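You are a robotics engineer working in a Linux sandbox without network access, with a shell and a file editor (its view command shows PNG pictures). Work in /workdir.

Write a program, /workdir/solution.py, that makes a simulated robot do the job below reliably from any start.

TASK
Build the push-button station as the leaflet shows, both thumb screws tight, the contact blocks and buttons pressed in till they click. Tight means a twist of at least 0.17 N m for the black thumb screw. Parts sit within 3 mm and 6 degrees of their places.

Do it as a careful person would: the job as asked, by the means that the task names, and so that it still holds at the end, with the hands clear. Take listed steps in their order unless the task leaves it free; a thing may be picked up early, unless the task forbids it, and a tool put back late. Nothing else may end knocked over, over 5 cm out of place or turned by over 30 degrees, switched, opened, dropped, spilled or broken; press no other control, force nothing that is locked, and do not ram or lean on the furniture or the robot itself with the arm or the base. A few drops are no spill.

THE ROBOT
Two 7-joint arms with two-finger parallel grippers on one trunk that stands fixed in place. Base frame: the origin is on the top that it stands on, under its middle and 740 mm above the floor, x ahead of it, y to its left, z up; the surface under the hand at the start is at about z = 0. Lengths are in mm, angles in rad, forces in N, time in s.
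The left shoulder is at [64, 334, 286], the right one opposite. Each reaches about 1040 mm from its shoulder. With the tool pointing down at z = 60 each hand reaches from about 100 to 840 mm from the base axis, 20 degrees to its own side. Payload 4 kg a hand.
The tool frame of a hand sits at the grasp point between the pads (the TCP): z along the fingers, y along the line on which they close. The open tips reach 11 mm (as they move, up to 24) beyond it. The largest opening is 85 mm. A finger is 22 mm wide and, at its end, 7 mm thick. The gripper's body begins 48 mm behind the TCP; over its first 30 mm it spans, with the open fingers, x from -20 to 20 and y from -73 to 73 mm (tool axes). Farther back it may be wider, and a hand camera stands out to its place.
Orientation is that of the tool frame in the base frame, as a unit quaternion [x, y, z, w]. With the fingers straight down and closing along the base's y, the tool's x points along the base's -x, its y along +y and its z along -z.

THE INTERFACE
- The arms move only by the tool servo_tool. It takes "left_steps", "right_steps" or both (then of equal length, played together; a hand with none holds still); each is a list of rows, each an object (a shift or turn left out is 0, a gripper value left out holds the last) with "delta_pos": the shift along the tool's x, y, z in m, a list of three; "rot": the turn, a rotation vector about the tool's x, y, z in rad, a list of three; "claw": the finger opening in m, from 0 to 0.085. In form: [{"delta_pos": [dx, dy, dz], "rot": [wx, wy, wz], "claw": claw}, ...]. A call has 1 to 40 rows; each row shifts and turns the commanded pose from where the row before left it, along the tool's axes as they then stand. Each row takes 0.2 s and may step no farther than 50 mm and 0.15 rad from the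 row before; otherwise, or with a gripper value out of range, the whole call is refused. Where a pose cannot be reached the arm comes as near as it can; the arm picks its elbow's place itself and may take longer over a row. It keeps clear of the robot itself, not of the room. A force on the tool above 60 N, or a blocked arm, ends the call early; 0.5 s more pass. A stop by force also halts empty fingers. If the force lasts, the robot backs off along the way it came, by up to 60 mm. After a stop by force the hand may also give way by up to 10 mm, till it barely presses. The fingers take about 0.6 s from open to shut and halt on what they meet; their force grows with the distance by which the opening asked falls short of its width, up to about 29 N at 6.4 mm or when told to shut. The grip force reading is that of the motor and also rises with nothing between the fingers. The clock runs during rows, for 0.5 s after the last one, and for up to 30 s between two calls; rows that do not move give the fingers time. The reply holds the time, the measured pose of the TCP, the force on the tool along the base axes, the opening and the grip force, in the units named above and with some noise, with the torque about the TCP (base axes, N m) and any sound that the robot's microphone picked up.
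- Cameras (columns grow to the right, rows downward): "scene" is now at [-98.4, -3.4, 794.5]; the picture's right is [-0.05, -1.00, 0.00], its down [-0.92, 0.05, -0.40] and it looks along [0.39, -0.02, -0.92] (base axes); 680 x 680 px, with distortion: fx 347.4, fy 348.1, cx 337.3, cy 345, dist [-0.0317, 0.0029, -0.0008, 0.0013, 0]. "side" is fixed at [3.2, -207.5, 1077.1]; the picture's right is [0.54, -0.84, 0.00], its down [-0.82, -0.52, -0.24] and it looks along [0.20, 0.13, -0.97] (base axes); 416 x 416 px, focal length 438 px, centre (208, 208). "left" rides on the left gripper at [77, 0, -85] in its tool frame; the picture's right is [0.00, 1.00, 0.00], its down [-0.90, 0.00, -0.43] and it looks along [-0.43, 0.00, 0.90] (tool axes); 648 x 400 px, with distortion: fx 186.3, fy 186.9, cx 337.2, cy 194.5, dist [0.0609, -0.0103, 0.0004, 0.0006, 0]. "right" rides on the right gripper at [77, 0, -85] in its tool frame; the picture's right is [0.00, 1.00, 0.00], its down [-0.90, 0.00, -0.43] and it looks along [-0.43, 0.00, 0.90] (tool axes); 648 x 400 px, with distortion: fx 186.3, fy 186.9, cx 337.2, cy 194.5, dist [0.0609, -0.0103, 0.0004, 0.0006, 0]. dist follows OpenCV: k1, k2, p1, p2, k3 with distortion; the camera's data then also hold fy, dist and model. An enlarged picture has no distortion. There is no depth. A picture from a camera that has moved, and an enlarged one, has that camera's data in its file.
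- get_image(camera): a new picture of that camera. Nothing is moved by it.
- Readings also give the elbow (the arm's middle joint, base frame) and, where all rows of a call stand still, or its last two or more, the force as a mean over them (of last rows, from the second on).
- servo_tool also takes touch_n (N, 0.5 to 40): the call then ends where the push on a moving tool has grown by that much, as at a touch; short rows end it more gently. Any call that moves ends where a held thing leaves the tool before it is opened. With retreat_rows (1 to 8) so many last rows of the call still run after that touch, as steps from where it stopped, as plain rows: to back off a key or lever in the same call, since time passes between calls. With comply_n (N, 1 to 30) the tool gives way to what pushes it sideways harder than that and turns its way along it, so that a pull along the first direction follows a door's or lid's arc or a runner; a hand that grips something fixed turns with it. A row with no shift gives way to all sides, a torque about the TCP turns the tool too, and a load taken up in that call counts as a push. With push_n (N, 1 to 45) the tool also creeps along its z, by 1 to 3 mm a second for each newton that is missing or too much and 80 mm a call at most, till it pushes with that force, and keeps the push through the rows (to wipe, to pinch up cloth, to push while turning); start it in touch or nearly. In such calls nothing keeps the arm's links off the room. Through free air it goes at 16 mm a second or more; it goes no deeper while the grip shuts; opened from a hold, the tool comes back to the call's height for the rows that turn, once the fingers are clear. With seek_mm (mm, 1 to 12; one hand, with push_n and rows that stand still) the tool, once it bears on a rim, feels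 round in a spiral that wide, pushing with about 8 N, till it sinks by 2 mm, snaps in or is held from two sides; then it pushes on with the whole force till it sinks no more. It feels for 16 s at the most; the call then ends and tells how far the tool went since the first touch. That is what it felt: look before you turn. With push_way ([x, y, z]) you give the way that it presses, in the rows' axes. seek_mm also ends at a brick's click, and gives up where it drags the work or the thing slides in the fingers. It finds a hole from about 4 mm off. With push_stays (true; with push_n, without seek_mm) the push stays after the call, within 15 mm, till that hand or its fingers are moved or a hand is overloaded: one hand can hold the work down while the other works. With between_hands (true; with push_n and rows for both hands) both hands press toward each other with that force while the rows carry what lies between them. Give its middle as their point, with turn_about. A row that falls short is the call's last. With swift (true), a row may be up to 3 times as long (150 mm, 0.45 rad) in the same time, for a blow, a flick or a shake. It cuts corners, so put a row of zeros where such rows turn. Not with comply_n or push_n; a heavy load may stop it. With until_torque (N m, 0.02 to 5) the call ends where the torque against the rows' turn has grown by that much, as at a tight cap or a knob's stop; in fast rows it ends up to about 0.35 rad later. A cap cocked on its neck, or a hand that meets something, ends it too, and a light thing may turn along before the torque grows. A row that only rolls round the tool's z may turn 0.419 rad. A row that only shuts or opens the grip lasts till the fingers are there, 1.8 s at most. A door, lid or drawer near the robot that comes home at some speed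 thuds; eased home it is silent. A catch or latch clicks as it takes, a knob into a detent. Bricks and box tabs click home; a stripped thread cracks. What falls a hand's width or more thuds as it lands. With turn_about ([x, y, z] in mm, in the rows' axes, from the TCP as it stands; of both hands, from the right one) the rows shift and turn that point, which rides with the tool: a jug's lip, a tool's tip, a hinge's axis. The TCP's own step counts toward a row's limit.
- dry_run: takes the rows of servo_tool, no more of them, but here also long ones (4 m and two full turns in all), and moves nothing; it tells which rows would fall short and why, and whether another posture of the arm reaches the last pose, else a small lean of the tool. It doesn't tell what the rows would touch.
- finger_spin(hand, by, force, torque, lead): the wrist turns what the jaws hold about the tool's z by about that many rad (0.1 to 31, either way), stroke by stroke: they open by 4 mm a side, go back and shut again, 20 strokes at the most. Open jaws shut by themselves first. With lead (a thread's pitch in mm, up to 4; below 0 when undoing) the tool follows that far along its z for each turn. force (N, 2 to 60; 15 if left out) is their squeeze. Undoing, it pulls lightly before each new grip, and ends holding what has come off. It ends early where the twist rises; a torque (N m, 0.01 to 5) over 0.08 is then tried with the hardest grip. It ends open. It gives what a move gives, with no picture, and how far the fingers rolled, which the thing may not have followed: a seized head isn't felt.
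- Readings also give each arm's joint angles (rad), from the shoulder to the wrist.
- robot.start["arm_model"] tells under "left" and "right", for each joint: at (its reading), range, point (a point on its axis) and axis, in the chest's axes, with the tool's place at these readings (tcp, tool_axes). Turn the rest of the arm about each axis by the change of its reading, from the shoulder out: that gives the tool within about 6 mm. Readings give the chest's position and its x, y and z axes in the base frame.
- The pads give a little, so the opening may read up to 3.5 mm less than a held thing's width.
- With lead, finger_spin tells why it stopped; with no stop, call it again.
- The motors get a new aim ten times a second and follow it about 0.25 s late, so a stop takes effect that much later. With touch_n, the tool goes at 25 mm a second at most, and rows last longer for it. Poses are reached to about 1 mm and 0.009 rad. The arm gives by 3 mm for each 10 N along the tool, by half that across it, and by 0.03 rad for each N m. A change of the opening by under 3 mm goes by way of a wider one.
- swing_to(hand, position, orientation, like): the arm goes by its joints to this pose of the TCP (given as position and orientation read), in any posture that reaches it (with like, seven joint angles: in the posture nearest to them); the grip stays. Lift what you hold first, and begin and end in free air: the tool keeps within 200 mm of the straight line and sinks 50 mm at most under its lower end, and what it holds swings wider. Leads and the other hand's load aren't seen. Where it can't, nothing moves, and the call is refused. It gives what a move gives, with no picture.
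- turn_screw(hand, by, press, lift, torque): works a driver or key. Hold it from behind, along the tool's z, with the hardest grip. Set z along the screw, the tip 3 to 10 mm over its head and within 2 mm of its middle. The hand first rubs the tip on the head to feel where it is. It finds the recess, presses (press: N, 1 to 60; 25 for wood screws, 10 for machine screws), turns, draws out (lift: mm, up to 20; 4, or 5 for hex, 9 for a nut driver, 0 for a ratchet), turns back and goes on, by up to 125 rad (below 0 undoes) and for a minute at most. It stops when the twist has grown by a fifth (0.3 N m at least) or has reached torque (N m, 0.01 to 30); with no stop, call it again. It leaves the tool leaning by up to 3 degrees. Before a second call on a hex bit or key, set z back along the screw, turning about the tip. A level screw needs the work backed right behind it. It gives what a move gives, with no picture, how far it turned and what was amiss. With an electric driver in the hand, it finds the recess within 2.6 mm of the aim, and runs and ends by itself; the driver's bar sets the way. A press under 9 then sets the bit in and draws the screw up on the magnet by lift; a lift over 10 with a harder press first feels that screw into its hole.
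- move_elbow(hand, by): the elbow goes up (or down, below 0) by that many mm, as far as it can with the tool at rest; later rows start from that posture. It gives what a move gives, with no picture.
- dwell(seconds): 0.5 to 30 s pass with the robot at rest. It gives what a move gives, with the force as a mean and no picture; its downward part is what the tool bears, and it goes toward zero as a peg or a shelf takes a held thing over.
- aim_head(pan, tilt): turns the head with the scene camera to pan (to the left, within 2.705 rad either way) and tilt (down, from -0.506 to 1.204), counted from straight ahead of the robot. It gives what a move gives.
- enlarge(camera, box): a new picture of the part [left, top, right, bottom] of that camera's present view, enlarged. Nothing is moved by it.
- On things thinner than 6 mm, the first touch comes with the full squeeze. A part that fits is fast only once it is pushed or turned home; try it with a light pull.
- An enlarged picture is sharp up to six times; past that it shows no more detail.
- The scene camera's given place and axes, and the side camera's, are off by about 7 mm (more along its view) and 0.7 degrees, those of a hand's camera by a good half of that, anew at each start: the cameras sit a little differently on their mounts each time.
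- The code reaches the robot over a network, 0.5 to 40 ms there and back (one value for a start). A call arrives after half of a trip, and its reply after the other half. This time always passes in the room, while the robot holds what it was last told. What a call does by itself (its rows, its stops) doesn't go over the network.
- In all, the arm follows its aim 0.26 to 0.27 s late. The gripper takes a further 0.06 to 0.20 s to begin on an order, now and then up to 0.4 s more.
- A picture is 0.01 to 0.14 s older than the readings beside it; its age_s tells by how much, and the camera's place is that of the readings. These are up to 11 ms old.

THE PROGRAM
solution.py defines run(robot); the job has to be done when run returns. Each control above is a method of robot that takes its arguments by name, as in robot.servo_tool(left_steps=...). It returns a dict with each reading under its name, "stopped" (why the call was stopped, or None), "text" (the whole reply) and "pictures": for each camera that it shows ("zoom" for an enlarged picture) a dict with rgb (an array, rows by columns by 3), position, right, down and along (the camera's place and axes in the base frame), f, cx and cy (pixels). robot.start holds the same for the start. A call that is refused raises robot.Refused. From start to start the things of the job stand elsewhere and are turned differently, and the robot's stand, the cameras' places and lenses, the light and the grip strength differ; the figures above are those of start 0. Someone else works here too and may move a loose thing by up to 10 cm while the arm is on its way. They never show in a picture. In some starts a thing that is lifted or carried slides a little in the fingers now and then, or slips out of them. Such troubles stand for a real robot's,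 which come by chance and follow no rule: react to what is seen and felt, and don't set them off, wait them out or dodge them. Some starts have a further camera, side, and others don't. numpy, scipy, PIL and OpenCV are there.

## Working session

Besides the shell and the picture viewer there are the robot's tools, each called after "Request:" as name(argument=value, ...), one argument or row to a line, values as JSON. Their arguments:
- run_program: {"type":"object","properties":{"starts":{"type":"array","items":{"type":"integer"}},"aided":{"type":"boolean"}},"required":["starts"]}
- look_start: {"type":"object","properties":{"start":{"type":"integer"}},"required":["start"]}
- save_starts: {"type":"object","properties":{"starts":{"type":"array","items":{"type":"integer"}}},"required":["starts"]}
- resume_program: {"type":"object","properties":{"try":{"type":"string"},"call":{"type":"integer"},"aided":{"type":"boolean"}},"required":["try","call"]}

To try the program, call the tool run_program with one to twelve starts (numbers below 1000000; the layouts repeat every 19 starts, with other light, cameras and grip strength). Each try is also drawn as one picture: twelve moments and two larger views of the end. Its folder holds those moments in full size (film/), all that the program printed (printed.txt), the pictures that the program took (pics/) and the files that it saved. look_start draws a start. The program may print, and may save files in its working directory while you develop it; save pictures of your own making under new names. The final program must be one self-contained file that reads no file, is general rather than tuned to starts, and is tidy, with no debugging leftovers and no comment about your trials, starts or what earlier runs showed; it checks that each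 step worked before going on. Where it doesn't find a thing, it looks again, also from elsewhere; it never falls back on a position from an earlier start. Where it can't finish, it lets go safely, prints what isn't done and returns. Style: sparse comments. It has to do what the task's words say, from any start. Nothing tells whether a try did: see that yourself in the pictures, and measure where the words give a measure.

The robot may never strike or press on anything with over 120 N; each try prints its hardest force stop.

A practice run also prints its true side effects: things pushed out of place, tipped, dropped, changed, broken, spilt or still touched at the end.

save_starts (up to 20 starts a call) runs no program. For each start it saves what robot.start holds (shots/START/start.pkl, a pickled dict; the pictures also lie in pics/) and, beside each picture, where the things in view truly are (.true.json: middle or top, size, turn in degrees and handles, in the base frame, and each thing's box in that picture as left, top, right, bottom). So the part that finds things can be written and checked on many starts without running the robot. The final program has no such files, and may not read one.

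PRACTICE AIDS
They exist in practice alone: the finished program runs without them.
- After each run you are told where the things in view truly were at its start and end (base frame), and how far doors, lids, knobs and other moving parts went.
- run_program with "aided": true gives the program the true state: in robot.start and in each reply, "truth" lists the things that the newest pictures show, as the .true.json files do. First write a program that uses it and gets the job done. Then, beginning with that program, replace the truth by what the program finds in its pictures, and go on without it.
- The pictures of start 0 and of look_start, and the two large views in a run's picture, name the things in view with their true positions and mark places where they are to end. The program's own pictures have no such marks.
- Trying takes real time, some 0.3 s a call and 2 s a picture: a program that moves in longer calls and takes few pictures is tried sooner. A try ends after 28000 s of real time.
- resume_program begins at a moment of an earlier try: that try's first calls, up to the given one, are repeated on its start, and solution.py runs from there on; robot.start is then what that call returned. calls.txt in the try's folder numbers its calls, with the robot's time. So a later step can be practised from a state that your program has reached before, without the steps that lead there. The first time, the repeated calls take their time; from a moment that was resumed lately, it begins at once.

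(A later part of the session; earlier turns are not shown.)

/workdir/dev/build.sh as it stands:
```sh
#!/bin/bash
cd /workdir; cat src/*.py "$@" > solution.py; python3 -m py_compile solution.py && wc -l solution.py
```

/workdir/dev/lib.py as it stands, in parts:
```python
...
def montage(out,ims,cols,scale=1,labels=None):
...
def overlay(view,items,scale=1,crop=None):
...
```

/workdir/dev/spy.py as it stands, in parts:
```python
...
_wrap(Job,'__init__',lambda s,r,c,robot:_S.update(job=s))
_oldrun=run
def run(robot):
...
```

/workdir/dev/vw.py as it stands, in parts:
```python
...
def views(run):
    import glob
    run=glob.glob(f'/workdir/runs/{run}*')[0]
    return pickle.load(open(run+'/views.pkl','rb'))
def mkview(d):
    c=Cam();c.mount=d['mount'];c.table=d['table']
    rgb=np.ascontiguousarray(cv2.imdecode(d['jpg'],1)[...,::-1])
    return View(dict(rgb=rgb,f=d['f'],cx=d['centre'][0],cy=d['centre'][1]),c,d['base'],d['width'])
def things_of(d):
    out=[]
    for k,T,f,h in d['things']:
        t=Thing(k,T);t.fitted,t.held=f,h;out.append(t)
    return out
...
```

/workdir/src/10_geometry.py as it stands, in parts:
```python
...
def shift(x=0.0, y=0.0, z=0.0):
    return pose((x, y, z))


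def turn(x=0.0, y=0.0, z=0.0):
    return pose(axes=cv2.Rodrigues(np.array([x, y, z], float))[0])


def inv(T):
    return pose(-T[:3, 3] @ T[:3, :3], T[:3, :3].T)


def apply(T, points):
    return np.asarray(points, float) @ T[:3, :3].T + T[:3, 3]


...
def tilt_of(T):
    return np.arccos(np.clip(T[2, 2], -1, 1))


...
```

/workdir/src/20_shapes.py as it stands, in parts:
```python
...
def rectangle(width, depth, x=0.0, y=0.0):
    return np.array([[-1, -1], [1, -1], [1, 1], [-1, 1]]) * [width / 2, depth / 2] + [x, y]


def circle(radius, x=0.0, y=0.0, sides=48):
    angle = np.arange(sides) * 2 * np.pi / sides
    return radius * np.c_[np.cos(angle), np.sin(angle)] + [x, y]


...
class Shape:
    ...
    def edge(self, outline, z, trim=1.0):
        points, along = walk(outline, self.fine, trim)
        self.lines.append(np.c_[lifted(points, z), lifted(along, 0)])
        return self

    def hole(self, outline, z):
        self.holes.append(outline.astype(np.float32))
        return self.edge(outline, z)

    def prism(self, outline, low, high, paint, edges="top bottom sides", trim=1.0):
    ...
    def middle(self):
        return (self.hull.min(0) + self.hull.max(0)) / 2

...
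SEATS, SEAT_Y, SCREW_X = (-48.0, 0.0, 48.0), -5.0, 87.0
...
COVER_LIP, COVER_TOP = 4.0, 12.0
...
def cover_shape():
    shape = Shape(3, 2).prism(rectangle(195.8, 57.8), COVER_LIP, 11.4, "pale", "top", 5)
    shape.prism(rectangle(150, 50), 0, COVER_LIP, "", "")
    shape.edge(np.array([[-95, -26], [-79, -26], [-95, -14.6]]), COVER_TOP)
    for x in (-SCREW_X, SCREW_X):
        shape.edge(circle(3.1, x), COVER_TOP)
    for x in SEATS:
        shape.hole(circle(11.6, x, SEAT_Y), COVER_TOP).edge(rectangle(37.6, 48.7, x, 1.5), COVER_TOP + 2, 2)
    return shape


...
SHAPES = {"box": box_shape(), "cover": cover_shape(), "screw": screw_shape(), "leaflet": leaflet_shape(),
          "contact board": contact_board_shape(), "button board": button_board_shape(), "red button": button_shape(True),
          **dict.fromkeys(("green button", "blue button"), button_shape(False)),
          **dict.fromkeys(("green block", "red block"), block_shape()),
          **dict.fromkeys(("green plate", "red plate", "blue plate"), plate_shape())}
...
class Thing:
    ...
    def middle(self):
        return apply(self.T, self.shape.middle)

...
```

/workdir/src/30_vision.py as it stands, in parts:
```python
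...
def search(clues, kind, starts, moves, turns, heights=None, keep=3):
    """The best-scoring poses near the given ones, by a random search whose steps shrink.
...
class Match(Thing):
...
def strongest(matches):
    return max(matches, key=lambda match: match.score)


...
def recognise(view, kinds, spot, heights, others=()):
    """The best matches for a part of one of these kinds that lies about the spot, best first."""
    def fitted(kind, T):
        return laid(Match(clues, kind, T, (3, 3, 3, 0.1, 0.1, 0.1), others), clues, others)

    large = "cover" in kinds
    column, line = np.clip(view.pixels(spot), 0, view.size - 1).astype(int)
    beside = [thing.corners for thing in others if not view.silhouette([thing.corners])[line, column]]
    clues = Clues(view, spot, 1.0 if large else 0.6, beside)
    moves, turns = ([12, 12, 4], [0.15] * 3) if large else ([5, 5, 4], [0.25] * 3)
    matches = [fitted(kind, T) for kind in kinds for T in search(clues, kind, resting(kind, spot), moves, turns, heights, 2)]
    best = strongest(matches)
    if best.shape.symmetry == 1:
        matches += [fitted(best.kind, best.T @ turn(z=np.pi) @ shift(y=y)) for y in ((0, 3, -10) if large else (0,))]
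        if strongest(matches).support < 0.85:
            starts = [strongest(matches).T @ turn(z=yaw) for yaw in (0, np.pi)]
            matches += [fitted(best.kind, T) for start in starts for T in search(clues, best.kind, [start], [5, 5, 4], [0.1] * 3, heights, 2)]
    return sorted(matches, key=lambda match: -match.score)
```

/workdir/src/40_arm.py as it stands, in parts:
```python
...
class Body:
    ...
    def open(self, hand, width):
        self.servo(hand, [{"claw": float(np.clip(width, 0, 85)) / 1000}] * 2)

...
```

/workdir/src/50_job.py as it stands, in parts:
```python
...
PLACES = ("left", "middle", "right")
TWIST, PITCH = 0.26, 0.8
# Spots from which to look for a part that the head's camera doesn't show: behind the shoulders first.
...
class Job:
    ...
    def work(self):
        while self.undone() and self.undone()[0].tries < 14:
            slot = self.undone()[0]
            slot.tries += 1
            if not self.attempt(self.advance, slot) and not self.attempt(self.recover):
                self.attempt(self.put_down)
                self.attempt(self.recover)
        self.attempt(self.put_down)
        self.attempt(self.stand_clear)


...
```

View /workdir/dev/out.png

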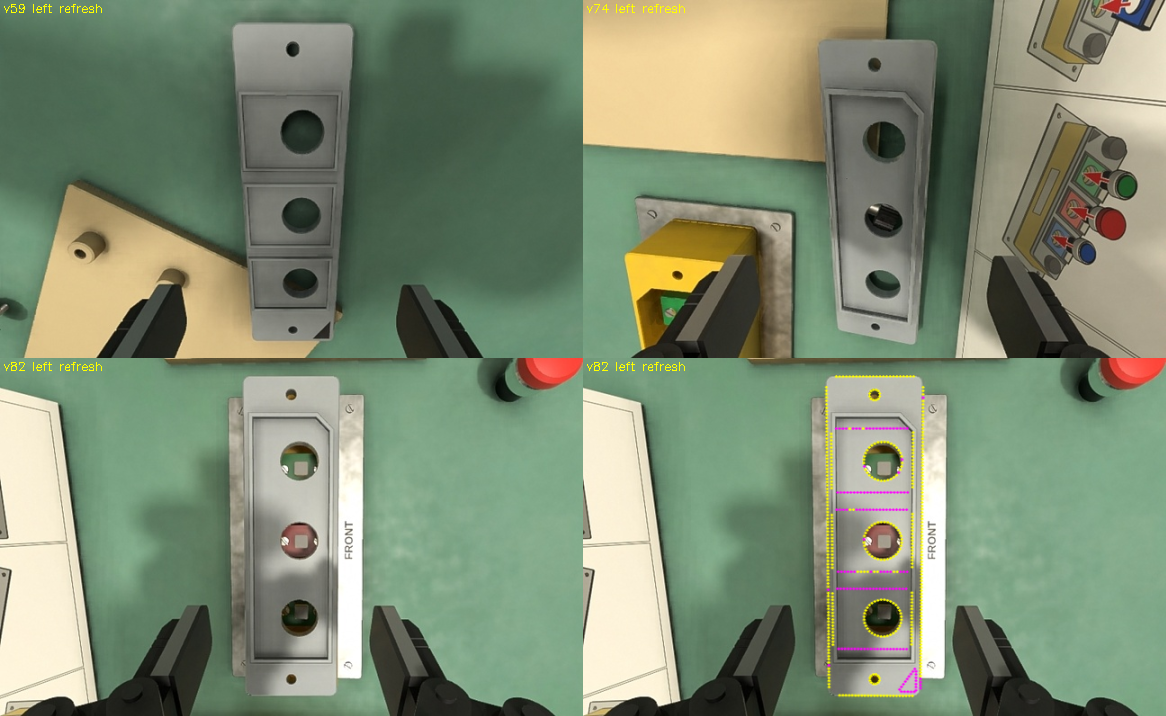

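```bash
cd /workdir; python3 - <<'EOF'
def sub(f,a,b,n=1):
    s=open(f).read(); assert s.count(a)>=1,(f,a); open(f,'w').write(s.replace(a,b,n))
sub('src/20_shapes.py','''    shape.prism(rectangle(150, 50), 0, COVER_LIP, "", "")
''','''    shape.prism(rectangle(151.4, 51.2), 0, COVER_LIP, "", "").edge(rectangle(195.8, 57.8), COVER_LIP, 5)
    for x, y in ((75.7, 25.6), (73.5, 23.4)):
        shape.edge(np.array([[9 - x, -y], [x, -y], [x, y], [-x, y], [-x, 9 - y]]), 0)
''')
sub('src/20_shapes.py','''        shape.edge(circle(3.1, x), COVER_TOP)
''','''        shape.edge(circle(3.1, x), COVER_TOP).edge(circle(3.1, x), COVER_LIP)
''')
sub('src/30_vision.py','''        matches += [fitted(best.kind, best.T @ turn(z=np.pi) @ shift(y=y)) for y in ((0, 3, -10) if large else (0,))]
        if strongest(matches).support < 0.85:
            starts = [strongest(matches).T @ turn(z=yaw) for yaw in (0, np.pi)]
            matches += [fitted(best.kind, T) for start in starts for T in search(clues, best.kind, [start], [5, 5, 4], [0.1] * 3, heights, 2)]
''','''        middle = shift(*best.shape.middle)
        starts = [best.T @ middle @ turn(*flip) @ inv(middle) for flip in np.r_[np.eye(3) * np.pi, [[0, 0, 0]]]]
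        matches += [fitted(best.kind, T) for start in starts for T in search(clues, best.kind, [start], [4, 4, 4], [0.1] * 3, heights, 1)]
''')
sub('src/30_vision.py','if best.shape.symmetry == 1:','if best.shape.symmetry == 1 and 0.4 < best.support < 0.9:')
EOF
cat > dev/t3.py <<'EOF'
exec(open('/workdir/dev/vw.py').read().split("if __name__")[0])
D=views('017_start6');ims=[]
for n in (59,63,69,74,82,90):
    d=D['views'][n];v=mkview(d);th=things_of(d);spot=apply(d['show'][0][1],SHAPES['cover'].middle)
    oth=[t for t in th if t.sort not in('board','leaflet','cover') and np.linalg.norm(t.middle-spot)<t.shape.radius+160]
    t=time.time();ms=recognise(v,['cover'],spot,(0,76),oth)
    print(n,[f"{m.middle.round()} t{np.degrees(tilt_of(m.T)):.0f} s{m.support:.2f} {m.score:.0f}" for m in ms[:4]],f'{time.time()-t:.1f}')
    if n in(74,82): ims.append(overlay(v,[(ms[0].shape,ms[0].T)],2,(420,800)))
montage('dev/out.png',ims,2,1)
EOF
python3 dev/t3.py
```

```text
59 ['[345. 419.  11.] t5 s0.95 14169', '[345. 419.  11.] t5 s0.94 14100'] 1.0
63 ['[422. 107.  17.] t13 s0.74 9283', '[421. 107.  18.] t12 s0.71 8991', '[422. 107.  19.] t168 s0.96 7564', '[420. 107.  19.] t4 s0.66 7421'] 1.1
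69 ['[421. 107.  17.] t8 s0.70 8529', '[422. 107.  16.] t12 s0.74 8345', '[422. 107.  16.] t11 s0.72 8069', '[421. 106.  20.] t167 s0.86 6449'] 1.4
74 ['[421. 107.  17.] t12 s0.77 9712', '[421. 106.  21.] t166 s0.85 6772', '[421. 107.  16.] t8 s0.56 6743', '[421. 107.  20.] t167 s0.79 6141'] 1.1
82 ['[312. -11.  53.] t2 s0.75 9411', '[312. -11.  53.] t3 s0.75 9321', '[312. -11.  53.] t4 s0.74 9315', '[312. -11.  57.] t179 s0.89 7885'] 1.1
90 ['[312.  23.  52.] t11 s0.29 1551', '[306.  42.  51.] t12 s0.23 1511'] 0.3
```

View /workdir/dev/out.png

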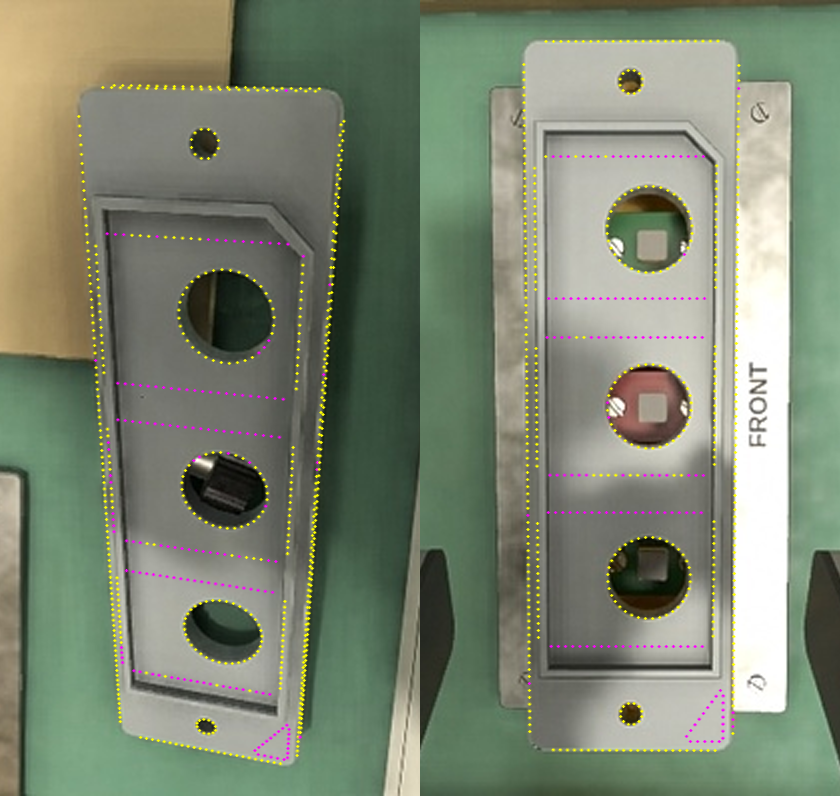

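```bash
cd /workdir; python3 - <<'EOF'
def sub(f,a,b,n=1):
    s=open(f).read(); assert s.count(a)>=1,(f,a); open(f,'w').write(s.replace(a,b,n))
sub('src/20_shapes.py','''    shape.prism(rectangle(151.4, 51.2), 0, COVER_LIP, "", "").edge(rectangle(195.8, 57.8), COVER_LIP, 5)
''','''    shape.edge(rectangle(195.8, 57.8), COVER_LIP, 5)
    for side in (-1, 1):
        shape.prism(rectangle(151.4, 2.2, 0, 24.5 * side), 0, COVER_LIP, "pale", "")
        shape.prism(rectangle(2.2, 46.8, 74.6 * side), 0, COVER_LIP, "pale", "")
''')
sub('src/20_shapes.py','''        shape.hole(circle(11.6, x, SEAT_Y), COVER_TOP).edge(rectangle(37.6, 48.7, x, 1.5), COVER_TOP + 2, 2)
''','''        shape.hole(circle(11.6, x, SEAT_Y), COVER_TOP).edge(circle(11.6, x, SEAT_Y), COVER_LIP)
        shape.edge(rectangle(37.6, 48.7, x, 1.5), COVER_TOP + 2, 2)
''')
EOF
python3 dev/t3.py; dev/build.sh dev/spy.py
```

```text
59 ['[345. 419.  11.] t5 s0.95 14725', '[345. 419.  11.] t5 s0.95 14666'] 1.8
63 ['[421. 107.  20.] t168 s0.94 12753', '[422. 107.  19.] t168 s0.82 10007', '[422. 107.  17.] t13 s0.74 9144', '[421. 107.  17.] t12 s0.71 8854'] 2.1
69 ['[421. 106.  20.] t167 s0.92 11573', '[421. 106.  20.] t167 s0.91 11461'] 0.7
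74 ['[421. 106.  21.] t166 s0.86 11841', '[421. 106.  21.] t166 s0.86 11748', '[421. 107.  17.] t12 s0.78 8799', '[421. 106.  21.] t166 s0.71 8306'] 1.8
82 ['[312. -11.  57.] t178 s0.95 13671', '[312. -11.  57.] t179 s0.91 12565'] 0.5
90 ['[314. -14.  56.] t179 s0.82 6568', '[314. -14.  56.] t179 s0.81 6475', '[314. -12.  55.] t178 s0.62 3824', '[315. -12.  53.] t1 s0.56 3437'] 1.2
2247 solution.py
```

```bash
cd /workdir; sed -i 's/self.undone()\[0\].tries < 14/self.undone()[0].tries < TRIES/; s/^TWIST, PITCH = 0.26, 0.8/TWIST, PITCH = 0.26, 0.8\nTRIES = 14/' src/50_job.py; sed -i 's/^_oldrun=run/TRIES=7\n_oldrun=run/' dev/spy.py; dev/build.sh dev/spy.py
```

```text
2249 solution.py
```

Request:
run_program(
  starts=[190,191,192,193,194,195],
)

```text
start 190: the program ran to its end; ended at 479 s after 333 calls; force stops 0; side effects: none; picture: runs/020_start190/film.png
truly, at the start (base frame, mm): station box middle [361.0, -79.0, 25.0], turned 95.0 degrees; station cover middle [156.0, 236.0, 7.0], turned -95.0 degrees; green legend plate middle [254.0, -321.0, 22.0], turned -89.0 degrees; red legend plate middle [255.0, -389.0, 22.0], turned -89.0 degrees; blue legend plate middle [253.0, -253.0, 22.0], turned -89.0 degrees; green contact block middle [220.0, 126.0, 27.0], turned -166.0 degrees; red contact block middle [197.0, -100.0, 17.0], turned 75.0 degrees; green contact block middle [437.0, 70.0, 17.0], turned -1.0 degrees; black thumb screw middle [222.0, 313.0, 26.0], turned 139.0 degrees; black thumb screw middle [233.0, 75.0, 16.0], turned 99.0 degrees; green push button middle [150.0, -216.0, 17.0], turned -134.0 degrees; red push button middle [400.0, -421.0, 35.0], turned -84.0 degrees; blue push button middle [314.0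, -373.0, 27.0], turned -135.0 degrees; button station leaflet middle [584.0, 15.0, 133.0], turned -84.0 degrees; button board middle [307.0, -320.0, 16.0], turned -89.0 degrees; contact board middle [319.0, 200.0, 13.0], turned -90.0 degrees
truly, at the end (base frame, mm): station box middle [361.0, -78.0, 25.0], turned 95.0 degrees; station cover middle [156.0, 236.0, 7.0], turned -95.0 degrees; green legend plate middle [254.0, -321.0, 22.0], turned -89.0 degrees; red legend plate middle [255.0, -389.0, 22.0], turned -89.0 degrees; blue legend plate middle [253.0, -253.0, 22.0], turned -89.0 degrees; green contact block middle [362.0, -30.0, 25.0], turned 95.0 degrees; red contact block middle [366.0, -78.0, 25.0], turned 95.0 degrees; green contact block middle [371.0, -126.0, 25.0], turned -85.0 degrees; black thumb screw middle [222.0, 313.0, 26.0], turned 139.0 degrees; black thumb screw middle [233.0, 75.0, 16.0], turned 99.0 degrees; green push button middle [150.0, -216.0, 17.0], turned -134.0 degrees; red push button middle [400.0, -421.0, 35.0], turned -84.0 degrees; blue push button middle [314.0, -373.0, 27.0], turned -135.0 degrees
207 ['cover'] advance: Trouble("the right arm can't get there: it found no way there; nothing moved")
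226 ['cover'] advance: Trouble("the right arm can't get there: it found no way there; nothing moved")
245 ['cover'] advance: Trouble("the right arm can't get there: it found no way there; nothing moved")
264 ['cover'] advance: Trouble("the right arm can't get there: it found no way there; nothing moved")
283 ['cover'] advance: Trouble("the right arm can't get there: it found no way there; nothing moved")
302 ['cover'] advance: Trouble("the right arm can't get there: it found no way there; nothing moved")
321 ['cover'] advance: Trouble("the right arm can't get there: it found no way there; nothing moved")
Not done: cover, left screw, right screw, left green plate, middle red plate, right blue plate, left green button, right blue button, middle red button

start 191: the program ran to its end; ended at 1190 s after 623 calls; force stops 0; side effects: none; picture: runs/020_start191/film.png
truly, at the start (base frame, mm): station box middle [290.0, -27.0, 25.0], turned -9.0 degrees; station cover middle [411.0, 317.0, 14.0], turned 137.0 degrees; green legend plate middle [274.0, -285.0, 22.0], turned -89.0 degrees; red legend plate middle [275.0, -353.0, 22.0], turned -89.0 degrees; blue legend plate middle [273.0, -217.0, 22.0], turned -89.0 degrees; green contact block middle [357.0, 166.0, 27.0], turned -111.0 degrees; red contact block middle [177.0, -171.0, 17.0], turned -79.0 degrees; green contact block middle [345.0, -142.0, 17.0], turned 179.0 degrees; black thumb screw middle [198.0, 339.0, 16.0], turned -90.0 degrees; black thumb screw middle [256.0, 381.0, 16.0], turned -180.0 degrees; green push button middle [422.0, -373.0, 27.0], turned -42.0 degrees; red push button middle [208.0, -372.0, 25.0], turned -22.0 degrees; blue push button middle [344.0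, -468.0, 17.0], turned 116.0 degrees; button station leaflet middle [577.0, -52.0, 133.0], turned -85.0 degrees; button board middle [328.0, -284.0, 16.0], turned -89.0 degrees; contact board middle [334.0, 191.0, 13.0], turned -89.0 degrees
truly, at the end (base frame, mm): station box middle [291.0, -27.0, 25.0], turned -8.0 degrees; station cover middle [290.0, -27.0, 53.0], turned -8.0 degrees; green legend plate middle [243.0, -18.0, 63.0], turned -8.0 degrees; red legend plate middle [291.0, -25.0, 63.0], turned -8.0 degrees; blue legend plate middle [338.0, -32.0, 63.0], turned -8.0 degrees; green contact block middle [338.0, -39.0, 25.0], turned 172.0 degrees; red contact block middle [290.0, -32.0, 25.0], turned 172.0 degrees; green contact block middle [243.0, -25.0, 25.0], turned 172.0 degrees; black thumb screw middle [205.0, -14.0, 60.0], turned -125.0 degrees; black thumb screw middle [377.0, -40.0, 60.0], turned 144.0 degrees; green push button middle [242.0, -25.0, 60.0], turned -20.0 degrees; red push button middle [290.0, -32.0, 68.0], turned -15.0 degrees; blue push button middle [337.0, -39.0, 60.0], turned 123.0 degrees
569 ['middle red button'] advance: Trouble("the red button doesn't lie as it did")
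The station is built.

start 192: the program ran to its end; ended at 1223 s after 668 calls; force stops 0; side effects: none; picture: runs/020_start192/film.png
truly, at the start (base frame, mm): station box middle [250.0, -20.0, 25.0], turned -26.0 degrees; station cover middle [394.0, 335.0, 17.0], turned -83.0 degrees; green legend plate middle [266.0, -260.0, 22.0], turned -90.0 degrees; red legend plate middle [266.0, -328.0, 22.0], turned -90.0 degrees; blue legend plate middle [266.0, -192.0, 22.0], turned -90.0 degrees; green contact block middle [429.0, 83.0, 17.0], turned 42.0 degrees; red contact block middle [243.0, 315.0, 27.0], turned 68.0 degrees; green contact block middle [165.0, 133.0, 17.0], turned 129.0 degrees; black thumb screw middle [177.0, 359.0, 16.0], turned -29.0 degrees; black thumb screw middle [270.0, 192.0, 26.0], turned 54.0 degrees; green push button middle [416.0, -344.0, 27.0], turned 141.0 degrees; red push button middle [434.0, -103.0, 25.0], turned -16.0 degrees; blue push button middle [207.0, -399.0, 17.0], turned -176.0 degrees; button board middle [319.0, -260.0, 16.0], turned -90.0 degrees; button station leaflet middle [605.0, -119.0, 133.0], turned -87.0 degrees; contact board middle [316.0, 284.0, 13.0], turned -89.0 degrees
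truly, at the end (base frame, mm): station box middle [252.0, -21.0, 25.0], turned -26.0 degrees; station cover middle [252.0, -20.0, 53.0], turned -26.0 degrees; green legend plate middle [209.0, 2.0, 63.0], turned -26.0 degrees; red legend plate middle [253.0, -19.0, 63.0], turned -26.0 degrees; blue legend plate middle [296.0, -40.0, 63.0], turned -26.0 degrees; green contact block middle [206.0, -4.0, 25.0], turned 155.0 degrees; red contact block middle [250.0, -25.0, 25.0], turned 155.0 degrees; green contact block middle [293.0, -46.0, 25.0], turned 155.0 degrees; black thumb screw middle [330.0, -58.0, 60.0], turned -62.0 degrees; black thumb screw middle [173.0, 17.0, 60.0], turned 12.0 degrees; green push button middle [206.0, -4.0, 60.0], turned 145.0 degrees; red push button middle [250.0, -25.0, 68.0], turned -11.0 degrees; blue push button middle [293.0, -46.0, 60.0], turned 173.0 degrees
191 ['cover'] advance: Trouble('the left hand was stopped: stopped in row 3 (left hand): the held thing left the tool; the commanded pose is now the measured one')
421 ['middle red plate'] advance: Trouble('the left arm was stopped: stopped (left hand): the held thing left the tool; the commanded pose is now the measured one')
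463 ['middle red plate'] advance: Trouble('the fingers missed the red plate')
The station is built.

start 193: the program ran to its end; ended at 1276 s after 690 calls; force stops 0; side effects: none; picture: runs/020_start193/film.png
truly, at the start (base frame, mm): station box middle [236.0, -143.0, 25.0], turned -2.0 degrees; station cover middle [356.0, 187.0, 17.0], turned 76.0 degrees; green legend plate middle [199.0, -381.0, 22.0], turned -86.0 degrees; red legend plate middle [204.0, -448.0, 22.0], turned -86.0 degrees; blue legend plate middle [193.0, -313.0, 22.0], turned -86.0 degrees; green contact block middle [135.0, 295.0, 17.0], turned 172.0 degrees; red contact block middle [117.0, 48.0, 17.0], turned -121.0 degrees; green contact block middle [204.0, 143.0, 27.0], turned 47.0 degrees; black thumb screw middle [217.0, 289.0, 16.0], turned -147.0 degrees; black thumb screw middle [263.0, 13.0, 16.0], turned -109.0 degrees; green push button middle [398.0, -343.0, 17.0], turned 103.0 degrees; red push button middle [171.0, -33.0, 25.0], turned 56.0 degrees; blue push button middle [399.0, -122.0, 17.0], turned 145.0 degrees; button station leaflet middle [557.0, -45.0, 133.0], turned -93.0 degrees; button board middle [252.0, -376.0, 16.0], turned -86.0 degrees; contact board middle [269.0, 150.0, 13.0], turned -90.0 degrees
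truly, at the end (base frame, mm): station box middle [236.0, -144.0, 25.0], turned -2.0 degrees; station cover middle [236.0, -144.0, 53.0], turned -2.0 degrees; green legend plate middle [188.0, -141.0, 63.0], turned -2.0 degrees; red legend plate middle [236.0, -143.0, 63.0], turned -2.0 degrees; blue legend plate middle [284.0, -145.0, 63.0], turned -2.0 degrees; green contact block middle [284.0, -151.0, 25.0], turned 178.0 degrees; red contact block middle [236.0, -149.0, 25.0], turned -3.0 degrees; green contact block middle [188.0, -147.0, 25.0], turned -2.0 degrees; black thumb screw middle [323.0, -148.0, 60.0], turned 172.0 degrees; black thumb screw middle [149.0, -140.0, 60.0], turned -150.0 degrees; green push button middle [188.0, -147.0, 60.0], turned 70.0 degrees; red push button middle [236.0, -149.0, 68.0], turned 54.0 degrees; blue push button middle [284.0, -151.0, 60.0], turned 149.0 degrees
503 ['left green button'] advance: Trouble('the green button sits strangely in the fingers')
600 ['right blue button'] advance: Trouble('the left hand was stopped: stopped in row 4 (left hand): the held thing left the tool; the commanded pose is now the measured one')
The station is built.

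start 194: the program ran to its end; ended at 1255 s after 573 calls; force stops 0; side effects: none; picture: runs/020_start194/film.png
truly, at the start (base frame, mm): station box middle [304.0, -60.0, 25.0], turned -90.0 degrees; station cover middle [406.0, 142.0, 16.0], turned -94.0 degrees; green legend plate middle [260.0, -307.0, 22.0], turned -90.0 degrees; red legend plate middle [260.0, -375.0, 22.0], turned -90.0 degrees; blue legend plate middle [260.0, -239.0, 22.0], turned -90.0 degrees; green contact block middle [368.0, 303.0, 27.0], turned 164.0 degrees; red contact block middle [338.0, 150.0, 27.0], turned -45.0 degrees; green contact block middle [266.0, 352.0, 17.0], turned 154.0 degrees; black thumb screw middle [313.0, 346.0, 16.0], turned 70.0 degrees; black thumb screw middle [249.0, 269.0, 26.0], turned -174.0 degrees; green push button middle [332.0, -348.0, 27.0], turned 71.0 degrees; red push button middle [294.0, -448.0, 25.0], turned 85.0 degrees; blue push button middle [192.0, -91.0, 17.0], turned 134.0 degrees; button station leaflet middle [587.0, -48.0, 133.0], turned -87.0 degrees; contact board middle [319.0, 200.0, 13.0], turned -90.0 degrees; button board middle [314.0, -308.0, 16.0], turned -90.0 degrees
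truly, at the end (base frame, mm): station box middle [305.0, -59.0, 25.0], turned -90.0 degrees; station cover middle [304.0, -59.0, 53.0], turned -90.0 degrees; green legend plate middle [306.0, -12.0, 63.0], turned -90.0 degrees; red legend plate middle [306.0, -59.0, 63.0], turned -90.0 degrees; blue legend plate middle [306.0, -108.0, 63.0], turned -90.0 degrees; green contact block middle [300.0, -11.0, 25.0], turned 90.0 degrees; red contact block middle [300.0, -59.0, 25.0], turned -90.0 degrees; green contact block middle [299.0, -107.0, 25.0], turned 90.0 degrees; black thumb screw middle [304.0, -146.0, 60.0], turned 40.0 degrees; black thumb screw middle [305.0, 28.0, 60.0], turned 138.0 degrees; green push button middle [299.0, -11.0, 60.0], turned 40.0 degrees; red push button middle [299.0, -59.0, 68.0], turned 87.0 degrees; blue push button middle [299.0, -107.0, 60.0], turned 133.0 degrees
The station is built.

start 195: the program ran to its end; ended at 1272 s after 677 calls; force stops 0; side effects: none; picture: runs/020_start195/film.png
truly, at the start (base frame, mm): station box middle [341.0, 45.0, 25.0], turned -74.0 degrees; station cover middle [452.0, 336.0, 15.0], turned -175.0 degrees; green legend plate middle [266.0, -210.0, 22.0], turned -90.0 degrees; red legend plate middle [266.0, -278.0, 22.0], turned -90.0 degrees; blue legend plate middle [266.0, -142.0, 22.0], turned -90.0 degrees; green contact block middle [189.0, 254.0, 17.0], turned -142.0 degrees; red contact block middle [255.0, 366.0, 27.0], turned 56.0 degrees; green contact block middle [305.0, 324.0, 27.0], turned 174.0 degrees; black thumb screw middle [216.0, 413.0, 16.0], turned 102.0 degrees; black thumb screw middle [156.0, 108.0, 16.0], turned 160.0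 degrees; green push button middle [166.0, -62.0, 17.0], turned 38.0 degrees; red push button middle [449.0, -280.0, 25.0], turned -107.0 degrees; blue push button middle [389.0, -179.0, 27.0], turned -56.0 degrees; button station leaflet middle [588.0, 68.0, 133.0], turned -89.0 degrees; button board middle [319.0, -210.0, 16.0], turned -90.0 degrees; contact board middle [324.0, 310.0, 13.0], turned -91.0 degrees
truly, at the end (base frame, mm): station box middle [340.0, 45.0, 25.0], turned -74.0 degrees; station cover middle [340.0, 44.0, 53.0], turned -74.0 degrees; green legend plate middle [329.0, 91.0, 63.0], turned -74.0 degrees; red legend plate middle [342.0, 44.0, 63.0], turned -74.0 degrees; blue legend plate middle [355.0, -2.0, 63.0], turned -74.0 degrees; green contact block middle [349.0, -3.0, 25.0], turned -74.0 degrees; red contact block middle [336.0, 43.0, 25.0], turned 106.0 degrees; green contact block middle [322.0, 89.0, 25.0], turned -74.0 degrees; black thumb screw middle [317.0, 128.0, 60.0], turned 66.0 degrees; black thumb screw middle [364.0, -39.0, 60.0], turned 81.0 degrees; green push button middle [322.0, 89.0, 60.0], turned 39.0 degrees; red push button middle [336.0, 43.0, 68.0], turned -105.0 degrees; blue push button middle [349.0, -3.0, 60.0], turned -55.0 degrees
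226 ['left screw'] advance: Trouble('the fingers missed the screw')
The station is built.
```

```bash
cd /workdir; cat > dev/lg.sh <<'EOF'
#!/bin/bash
# lg.sh RUN from to : log lines between two call numbers
awk -v a=$2 -v b=$3 '$1+0>=a && $1+0<=b' /workdir/runs/$1*/log.txt | grep -v -E "${4:-trim |adopt .* no }" | cut -c1-${5:-210}
EOF
chmod +x dev/lg.sh; dev/lg.sh 020_start190 196 209; echo; dev/lg.sh 020_start191 560 570; dev/lg.sh 020_start191 578 600 | head -12; echo;  dev/lg.sh 020_start195 214 245 | head -24; grep -h END runs/020*/log.txt
```

```text
 198    281 scan right v59 [162.2 236.6  31.4] gone [] missing []
 199    281 refresh v60 True cover [156.1 236.1   4.8] t1 s0.92 c7447 sc11572 moved [ -6.1  -0.5 -26.6]
 199    281 PLAN cover right cost 1.4/0.4 w57.8+9 lean 0 slant 1 direct True at [156.1 236.1   4.8] 0.3s
 204    300 REFUSED swing_to it found no way there; nothing moved
 205    300 REFUSED swing_to it found no way there; nothing moved
 206    300 REFUSED swing_to it found no way there; nothing moved
 207    300 REFUSED swing_to it found no way there; nothing moved
 207    300 TROUBLE the right arm can't get there: it found no way there; nothing moved
 207    300 == recover
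 209    301 == hunt 

 563   1105 scan left v123 [ 208.1 -371.6   24.6] gone [] missing []
 564   1105 refresh v124 True red button [ 208.3 -372.1   24.6] t0 s0.73 c1018 sc1490 moved [ 0.3 -0.5 -0. ]
 564   1105 PLAN red button left cost 1.0/0.0 w34.8+22 lean -7 slant 8 direct True at [ 208.3 -372.1   24.6] 0.5s
 565   1105 == take 
 569   1108 confirm v125 False s0.04 moved [0. 0. 0.]
 569   1108 TROUBLE the red button doesn't lie as it did
 569   1108 == recover
 579   1130 scan scene v126 [320.   0.   0.] gone [] missing []
 581   1130 scan scene v128 [320. 330.   0.] gone [] missing []
 583   1130 adopt scene v131 TAKEN red button [ 188.7 -422.1   24. ] t1 s0.73 c382 sc594
 583   1130 scan scene v130 [ 320. -330.    0.] gone ['red button'] missing []
 583   1130 == review
 586   1141 station v132 True [ 0.7   0.28 -0.22  0.03 -0.24 -0.13] [0.9599999785423279, 0.800000011920929]
 587   1141 seat v133 red plate s0.96 [-1.   1.7 58.3] t0.2 y0.2
 587   1141 == begin middle red button try 2
 587   1141 PLAN red button left cost 1.6/0.0 w34.8+22 lean 7 slant 8 direct True at [ 188.7 -422.1   24. ] 0.5s
 590   1149 scan left v134 [ 188.7 -422.1   24. ] gone [] missing []
 591   1149 refresh v135 True red button [ 189.2 -420.3   25.9] t2 s0.84 c892 sc1378 moved [0.5 1.8 1.9]
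 591   1149 PLAN red button left cost 1.7/0.0 w34.8+22 lean 15 slant 13 direct True at [ 189.2 -420.3   25.9] 0.6s

 215    332 confirm v67 True s0.83 moved [-0.1  0.  -0. ]
 226    344 TROUBLE the fingers missed the screw
 226    344 == recover
 230    348 == hunt 
 232    353 scan scene v68 [320.   0.   0.] gone ['screw'] missing ['screw']
 233    353 scan scene v69 [320. 330.   0.] gone [] missing ['screw']
 234    353 scan scene v70 [ 320. -330.    0.] gone [] missing ['screw']
 234    353 == review
 237    360 station v71 True [ 0.08  0.15  0.11  0.   -0.19  0.04] [0.9800000190734863, 0.9900000095367432]
 238    360 seat v72 cover s0.99 [ 0.1 -0.1 46.3] t0.3 y0.0
 238    360 == begin left screw try 2
 238    360 PLAN screw right cost 2.0/0.1 w22.5+14 lean 7 slant 7 direct True at [215.3 413.4  16. ] 1.0s
 242    374 scan right v73 [215.3 413.4  16. ] gone [] missing ['screw']
 243    374 refresh v74 True screw [215.8 413.2  16. ] t0 s0.76 c265 sc481 moved [ 0.5 -0.1 -0. ]
 243    374 PLAN screw right cost 1.1/0.2 w22.5+9 lean 7 slant 7 direct True at [215.8 413.2  16. ] 0.6s
 244    374 == take 
 333    479 END real 450
 623   1190 END real 1162
 668   1223 END real 1184
 690   1276 END real 1244
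 573   1255 END real 1225
 677   1272 END real 1200
```

```bash
cd /workdir; ls runs/020_start193/film | tail -4; python3 -c "
import cv2
im=cv2.imread('runs/020_start193/film.png');print(im.shape);cv2.imwrite('dev/out.png',im[600:])"
```

```text
08_824s.png
09_963s.png
10_1128s.png
11_1276s.png
(1000, 1280, 3)
```

View /workdir/dev/out.png

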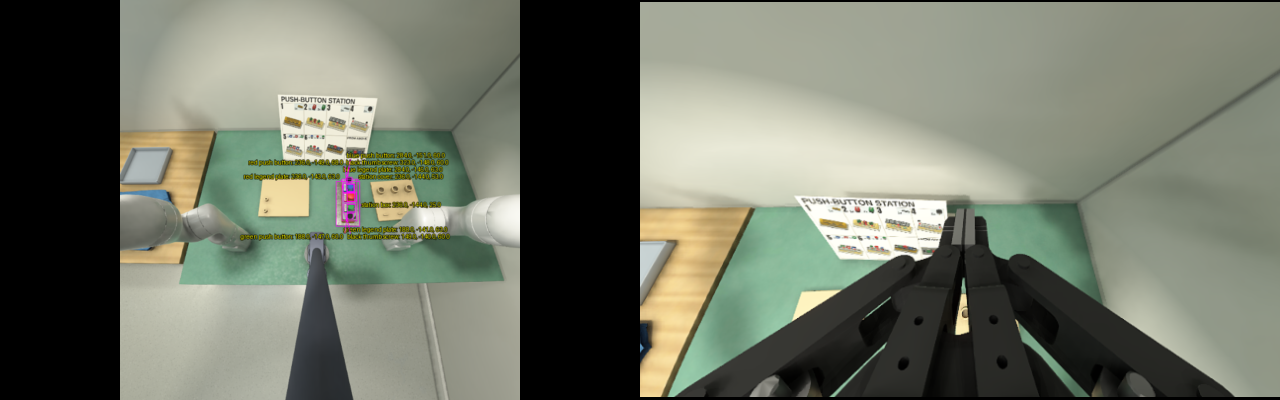

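```bash
cd /workdir; dev/lg.sh 020_start195 208 227 "XXX" | cut -c1-150; grep -E "TAKEN screw" runs/020_start195/log.txt; echo; dev/lg.sh 020_start192 186 215 "trim|adopt .* no |scan|==" 170;echo;  dev/lg.sh 020_start192 418 490 "trim|adopt .* no |scan|==|station|seat" 170; echo; dev/lg.sh 020_start193 495 530 "trim|adopt .* no |scan|station|seat" 190
```

```text
 209    326 scan right v65 [156.1 107.9  16. ] gone [] missing []
 210    326 refresh v66 True screw [155.6 107.9  16. ] t0 s0.77 c341 sc573 moved [-0.5 -0.1  0. ]
 210    326 PLAN screw right cost 0.0/0.0 w22.5+22 lean 0 slant 0 direct True at [155.6 107.9  16. ] 1.3s
 211    326 == take 
 215    332 confirm v67 True s0.83 moved [-0.1  0.  -0. ]
 224    341 trim 7 from [ 0.7 -0.9  1. ] to [-0.12  0.47  0.66] 0.23deg
 226    344 TROUBLE the fingers missed the screw
 226    344 == recover
  49    100 adopt scene v25 TAKEN screw [156.1 107.9  16. ] t0 s0.84 c378 sc673
  55    100 adopt scene v31 TAKEN screw [213.9 412.8  19.4] t0 s0.84 c423 sc744
 367    725 adopt left v105 TAKEN screw [162.4  44.4  11.4] t91 s0.81 c249 sc476

 191    266 said servo_tool stopped in row 3 (left hand): the held thing left the tool; the commanded pose is now the measured one
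 191    268 TROUBLE the left hand was stopped: stopped in row 3 (left hand): the held thing left the tool; the commanded pose is now the measured one
 198    277 adopt scene v61 TAKEN cover [394.  332.2  21.1] t173 s0.63 c7289 sc7290
 203    286 station v64 True [1.15 0.06 0.09 0.   0.   0.  ] [0.949999988079071]
 203    286 PLAN None 0.4s
 207    291 refresh v66 True cover [395.7 335.   14.4] t2 s0.95 c8509 sc13478 moved [ 1.7  2.7 -6.7]
 207    291 PLAN cover left cost 1.5/0.6 w57.8+9 lean 0 slant 2 direct True at [395.7 335.   14.4] 0.4s
 211    296 refresh v68 True cover [395.3 335.5  14.9] t1 s0.93 c9707 sc14309 moved [-0.4  0.5  0.5]
 211    296 PLAN cover left cost 0.7/0.3 w57.8+9 lean 0 slant 1 direct True at [395.3 335.5  14.9] 0.2s
 215    299 confirm v69 True s0.94 moved [-0.2 -0.7  0.6]

 420    914 in_hand v102 True change [-0.2 -0.   0.2] [-0.2  0.7 -0.2] vs nominal [ 0.  -0.  -0.1] [-0.2  1.  -0.2] ['0.97/716', '0.96/711'] w 12.1
 421    914 said swing_to stopped (left hand): the held thing left the tool; the commanded pose is now the measured one
 421    919 TROUBLE the left arm was stopped: stopped (left hand): the held thing left the tool; the commanded pose is now the measured one
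 444    948 PLAN red plate left cost 0.5/0.0 w11.8+22 lean 0 slant 0 direct True at [253.2 -19.4  64.5] 0.1s
 448    962 refresh v119 True red plate [253.2 -19.5  64.7] t0 s0.94 c765 sc1657 moved [ 0.1 -0.2  0.3]
 448    962 PLAN red plate left cost 0.0/0.0 w11.8+22 lean 0 slant 0 direct True at [253.2 -19.5  64.7] 0.1s
 453    966 confirm v120 True s0.93 moved [0.2 0.2 0.1]
 463    977 TROUBLE the fingers missed the red plate
 475    994 PLAN red plate left cost 0.5/0.0 w11.8+22 lean 0 slant 0 direct True at [253.4 -19.3  64.9] 0.1s
 479   1004 refresh v127 True red plate [252.4 -19.2  62.4] t0 s0.93 c361 sc1013 moved [-1.   0.1 -2.5]
 479   1004 PLAN red plate left cost 0.1/0.0 w11.8+14 lean 0 slant 0 direct True at [252.4 -19.2  62.4] 0.1s
 484   1008 confirm v128 True s0.96 moved [0.2 0.1 0.2]

 496   1050 confirm v123 True s0.93 moved [-0.3 -0.2 -0. ]
 503   1058 in_hand v124 False change [0. 0. 0.] [0. 0. 0.] vs nominal [-0.1 -0.   0.2] [ 0.  -0.3 -0. ] ['0.27/-127', '0.39/106'] w 17.0
 503   1058 TROUBLE the green button sits strangely in the fingers
 503   1058 == recover
 504   1058 said servo_tool stopped in row 1 (right hand): the held thing left the tool; the commanded pose is now the measured one
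 505   1060 == hunt 
 508   1063 adopt scene v126 TAKEN green button [ 409.1 -316.1   13.5] t77 s0.68 c473 sc691
 510   1063 == review
 516   1072 == begin left green button try 2
 516   1072 PLAN green button left cost 4.8/0.3 w30+22 lean -45 slant 35 direct False at [ 409.1 -316.1   13.5] 1.9s
 520   1078 refresh v134 True green button [ 409.4 -316.8   12.4] t77 s0.90 c495 sc1073 moved [ 0.3 -0.7 -1.1]
 520   1078 PLAN green button left cost 4.5/0.6 w30+22 lean -45 slant 34 direct False at [ 409.4 -316.8   12.4] 1.2s
 521   1078 == take 
 525   1083 confirm v135 True s0.89 moved [-0.2  0.4  0.1]
```

```bash
cd /workdir; grep -E "spin" runs/020_start194/log.txt | cut -c1-200; dev/lg.sh 020_start194 400 580 "trim|adopt .* no |scan|==|confirm|refresh|in_hand|station" 150 | tail -42
```

```text
 247    390 spin 12.0 [-88.   -0.3  92.7] t1.5 y-147.3 j7 0.557 -1.656 w 35.1 fingers rolled: 12.008 / strokes: 5
 252    452 spin 12.0 [-87.6  -0.6  91.1] t1.0 y-115.6 j7 -1.639 -1.225 w 35.1 fingers rolled: 12.008 / strokes: 6
 257    514 spin 12.0 [-87.1  -0.4  89.6] t0.6 y-83.2 j7 -1.239 -0.812 w 35.1 fingers rolled: 12.008 / strokes: 6
 259    532 spin 12.0 [-87.3  -0.4  89.6] t0.1 y-171.8 j7 -0.82 -2.042 w 35.1 fingers rolled: 2.164 / strokes: 3 / stopped: the twist at the wrist rose to the torque asked for
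 261    575 spin 12.0 [-87.3  -0.5  90.8] t0.4 y-89.1 j7 -2.042 -0.826 w 35.1 fingers rolled: 4.852 / strokes: 4 / stopped: the twist at the wrist rose to the torque asked for
 263    655 spin 12.0 [-86.9   0.6  90. ] t0.2 y-111.6 j7 -0.824 -1.182 w 35.1 fingers rolled: 9.268 / strokes: 9 / stopped: the twist at the wrist rose to the torque asked for
 265    691 spin 12.0 [-87.3   0.6  90. ] t0.2 y-96.9 j7 -1.185 -0.944 w 35.1 fingers rolled: 2.443 / strokes: 5 / stopped: the twist at the wrist rose to the torque asked for
 269    707 spin 12.0 [-87.6  -0.9  90.1] t0.3 y-126.7 j7 -0.946 -1.354 w 34.3 fingers rolled: 0.384 / strokes: 2 / stopped: the twist at the wrist rose to the torque asked for
 312    809 spin 12.0 [87.1 -0.5 91.5] t1.5 y152.3 j7 -1.602 0.658 w 34.8 fingers rolled: 12.008 / strokes: 5
 318    871 spin 12.0 [86.9 -0.9 92.1] t0.5 y-175.2 j7 0.63 0.194 w 34.8 fingers rolled: 12.008 / strokes: 6
 324    924 spin 12.0 [86.7 -0.9 90.7] t0.5 y37.5 j7 0.195 2.384 w 34.8 fingers rolled: 12.008 / strokes: 5
 327    961 spin 12.0 [87.7 -1.  91.5] t0.7 y170.2 j7 2.381 0.403 w 34.8 fingers rolled: 2.077 / strokes: 4 / stopped: the twist at the wrist rose to the torque asked for
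 329    974 spin 12.0 [86.7 -0.7 91.2] t0.5 y160.1 j7 0.414 0.557 w 34.8 fingers rolled: 0.017 / strokes: 2 / stopped: the twist at the wrist rose to the torque asked for
 415   1061 push 4  [ 0.   1.4 58.3] t0.4 y0.0 F [-0.1  0.5  2.5] w 12.1 
 419   1066 seat v101 red plate s0.95 [-0.3  1.3 57.5] t1.2 y-0.1
 419   1066 PLAN blue plate left cost 0.5/0.0 w11.8+22 lean 0 slant 0 direct True at [ 260.4 -238.9   21.7] 0.1s
 423   1070 PLAN blue plate left cost 0.0/0.0 w11.8+22 lean 0 slant 0 direct True at [ 260.2 -239.3   21.7] 0.1s
 456   1102 push 4  [48.1  1.4 58.4] t0.8 y0.0 F [-0.4  0.7  2.8] w 11.8 
 460   1107 seat v108 blue plate s0.98 [47.6  1.4 57.4] t0.5 y-0.2
 460   1107 PLAN green button right cost 1.1/0.1 w30+22 lean 0 slant 0 direct True at [ 331.7 -347.3   27.2] 1.2s
 465   1118 PLAN green button right cost 0.4/0.1 w30+22 lean 0 slant 0 direct True at [ 331.7 -347.4   27.2] 0.5s
 492   1150 push 8  [-48.5  -5.4  48.4] t0.5 y59.7 F [-0.9 -1.1  4.2] w 30.0 
 493   1152 push 20  [-48.4  -5.5  42.5] t0.4 y59.8 F [-2.4 -3.5 15.9] w 30.0 heard: snap
 494   1154 push 1  [-48.2  -5.4  42.5] t0.5 y59.7 F [-0.4 -0.5  1.7] w 30.0 
 498   1158 seat v115 green button s0.85 [-48.4  -5.5  43.5] t0.5 y59.7
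 498   1158 PLAN blue button right cost 1.0/0.3 w30+22 lean 0 slant 0 direct True at [191.8 -91.1  17.2] 1.2s
 502   1163 PLAN blue button right cost 0.6/0.3 w30+22 lean 0 slant 0 direct True at [192.  -90.7  17.2] 0.5s
 529   1191 push 8  [48.4 -5.3 48.7] t0.6 y89.8 F [-0.8 -0.5  3.7] w 29.8 
 530   1195 push 8  [48.4 -5.3 48.6] t0.6 y89.8 F [-1.2 -1.1  7.5] w 29.8 
 531   1197 push 20  [48.4 -5.5 42.1] t0.5 y89.8 F [-2.7 -2.3 15.2] w 29.8 heard: snap
 532   1199 push 1  [48.5 -5.5 42.1] t0.5 y89.8 F [-0.6 -0.5  2.1] w 29.8 
 536   1203 seat v122 blue button s0.89 [48.4 -5.5 43.2] t0.5 y89.9
 536   1203 PLAN red button right cost 1.5/0.0 w34.8+22 lean -7 slant 4 direct True at [ 295.2 -447.6   26.4] 1.1s
 540   1212 PLAN red button right cost 0.6/0.4 w34.8+22 lean 0 slant 0 direct True at [ 294.2 -447.9   24.6] 0.5s
 566   1242 push 8  [ 0.4 -5.4 48.7] t0.3 y89.9 F [-0.7 -0.6  4.2] w 34.4 
 567   1244 push 20  [ 0.4 -5.1 41. ] t0.3 y89.7 F [-2.8 -2.5 14.9] w 34.2 heard: snap
 568   1246 push 1  [ 0.4 -5.1 40.9] t0.2 y89.9 F [-0.8 -0.5  2.4] w 34.2 
 572   1250 seat v129 red button s0.80 [ 0.1 -6.1 43.7] t1.5 y89.8
 573   1255 END real 1225
```

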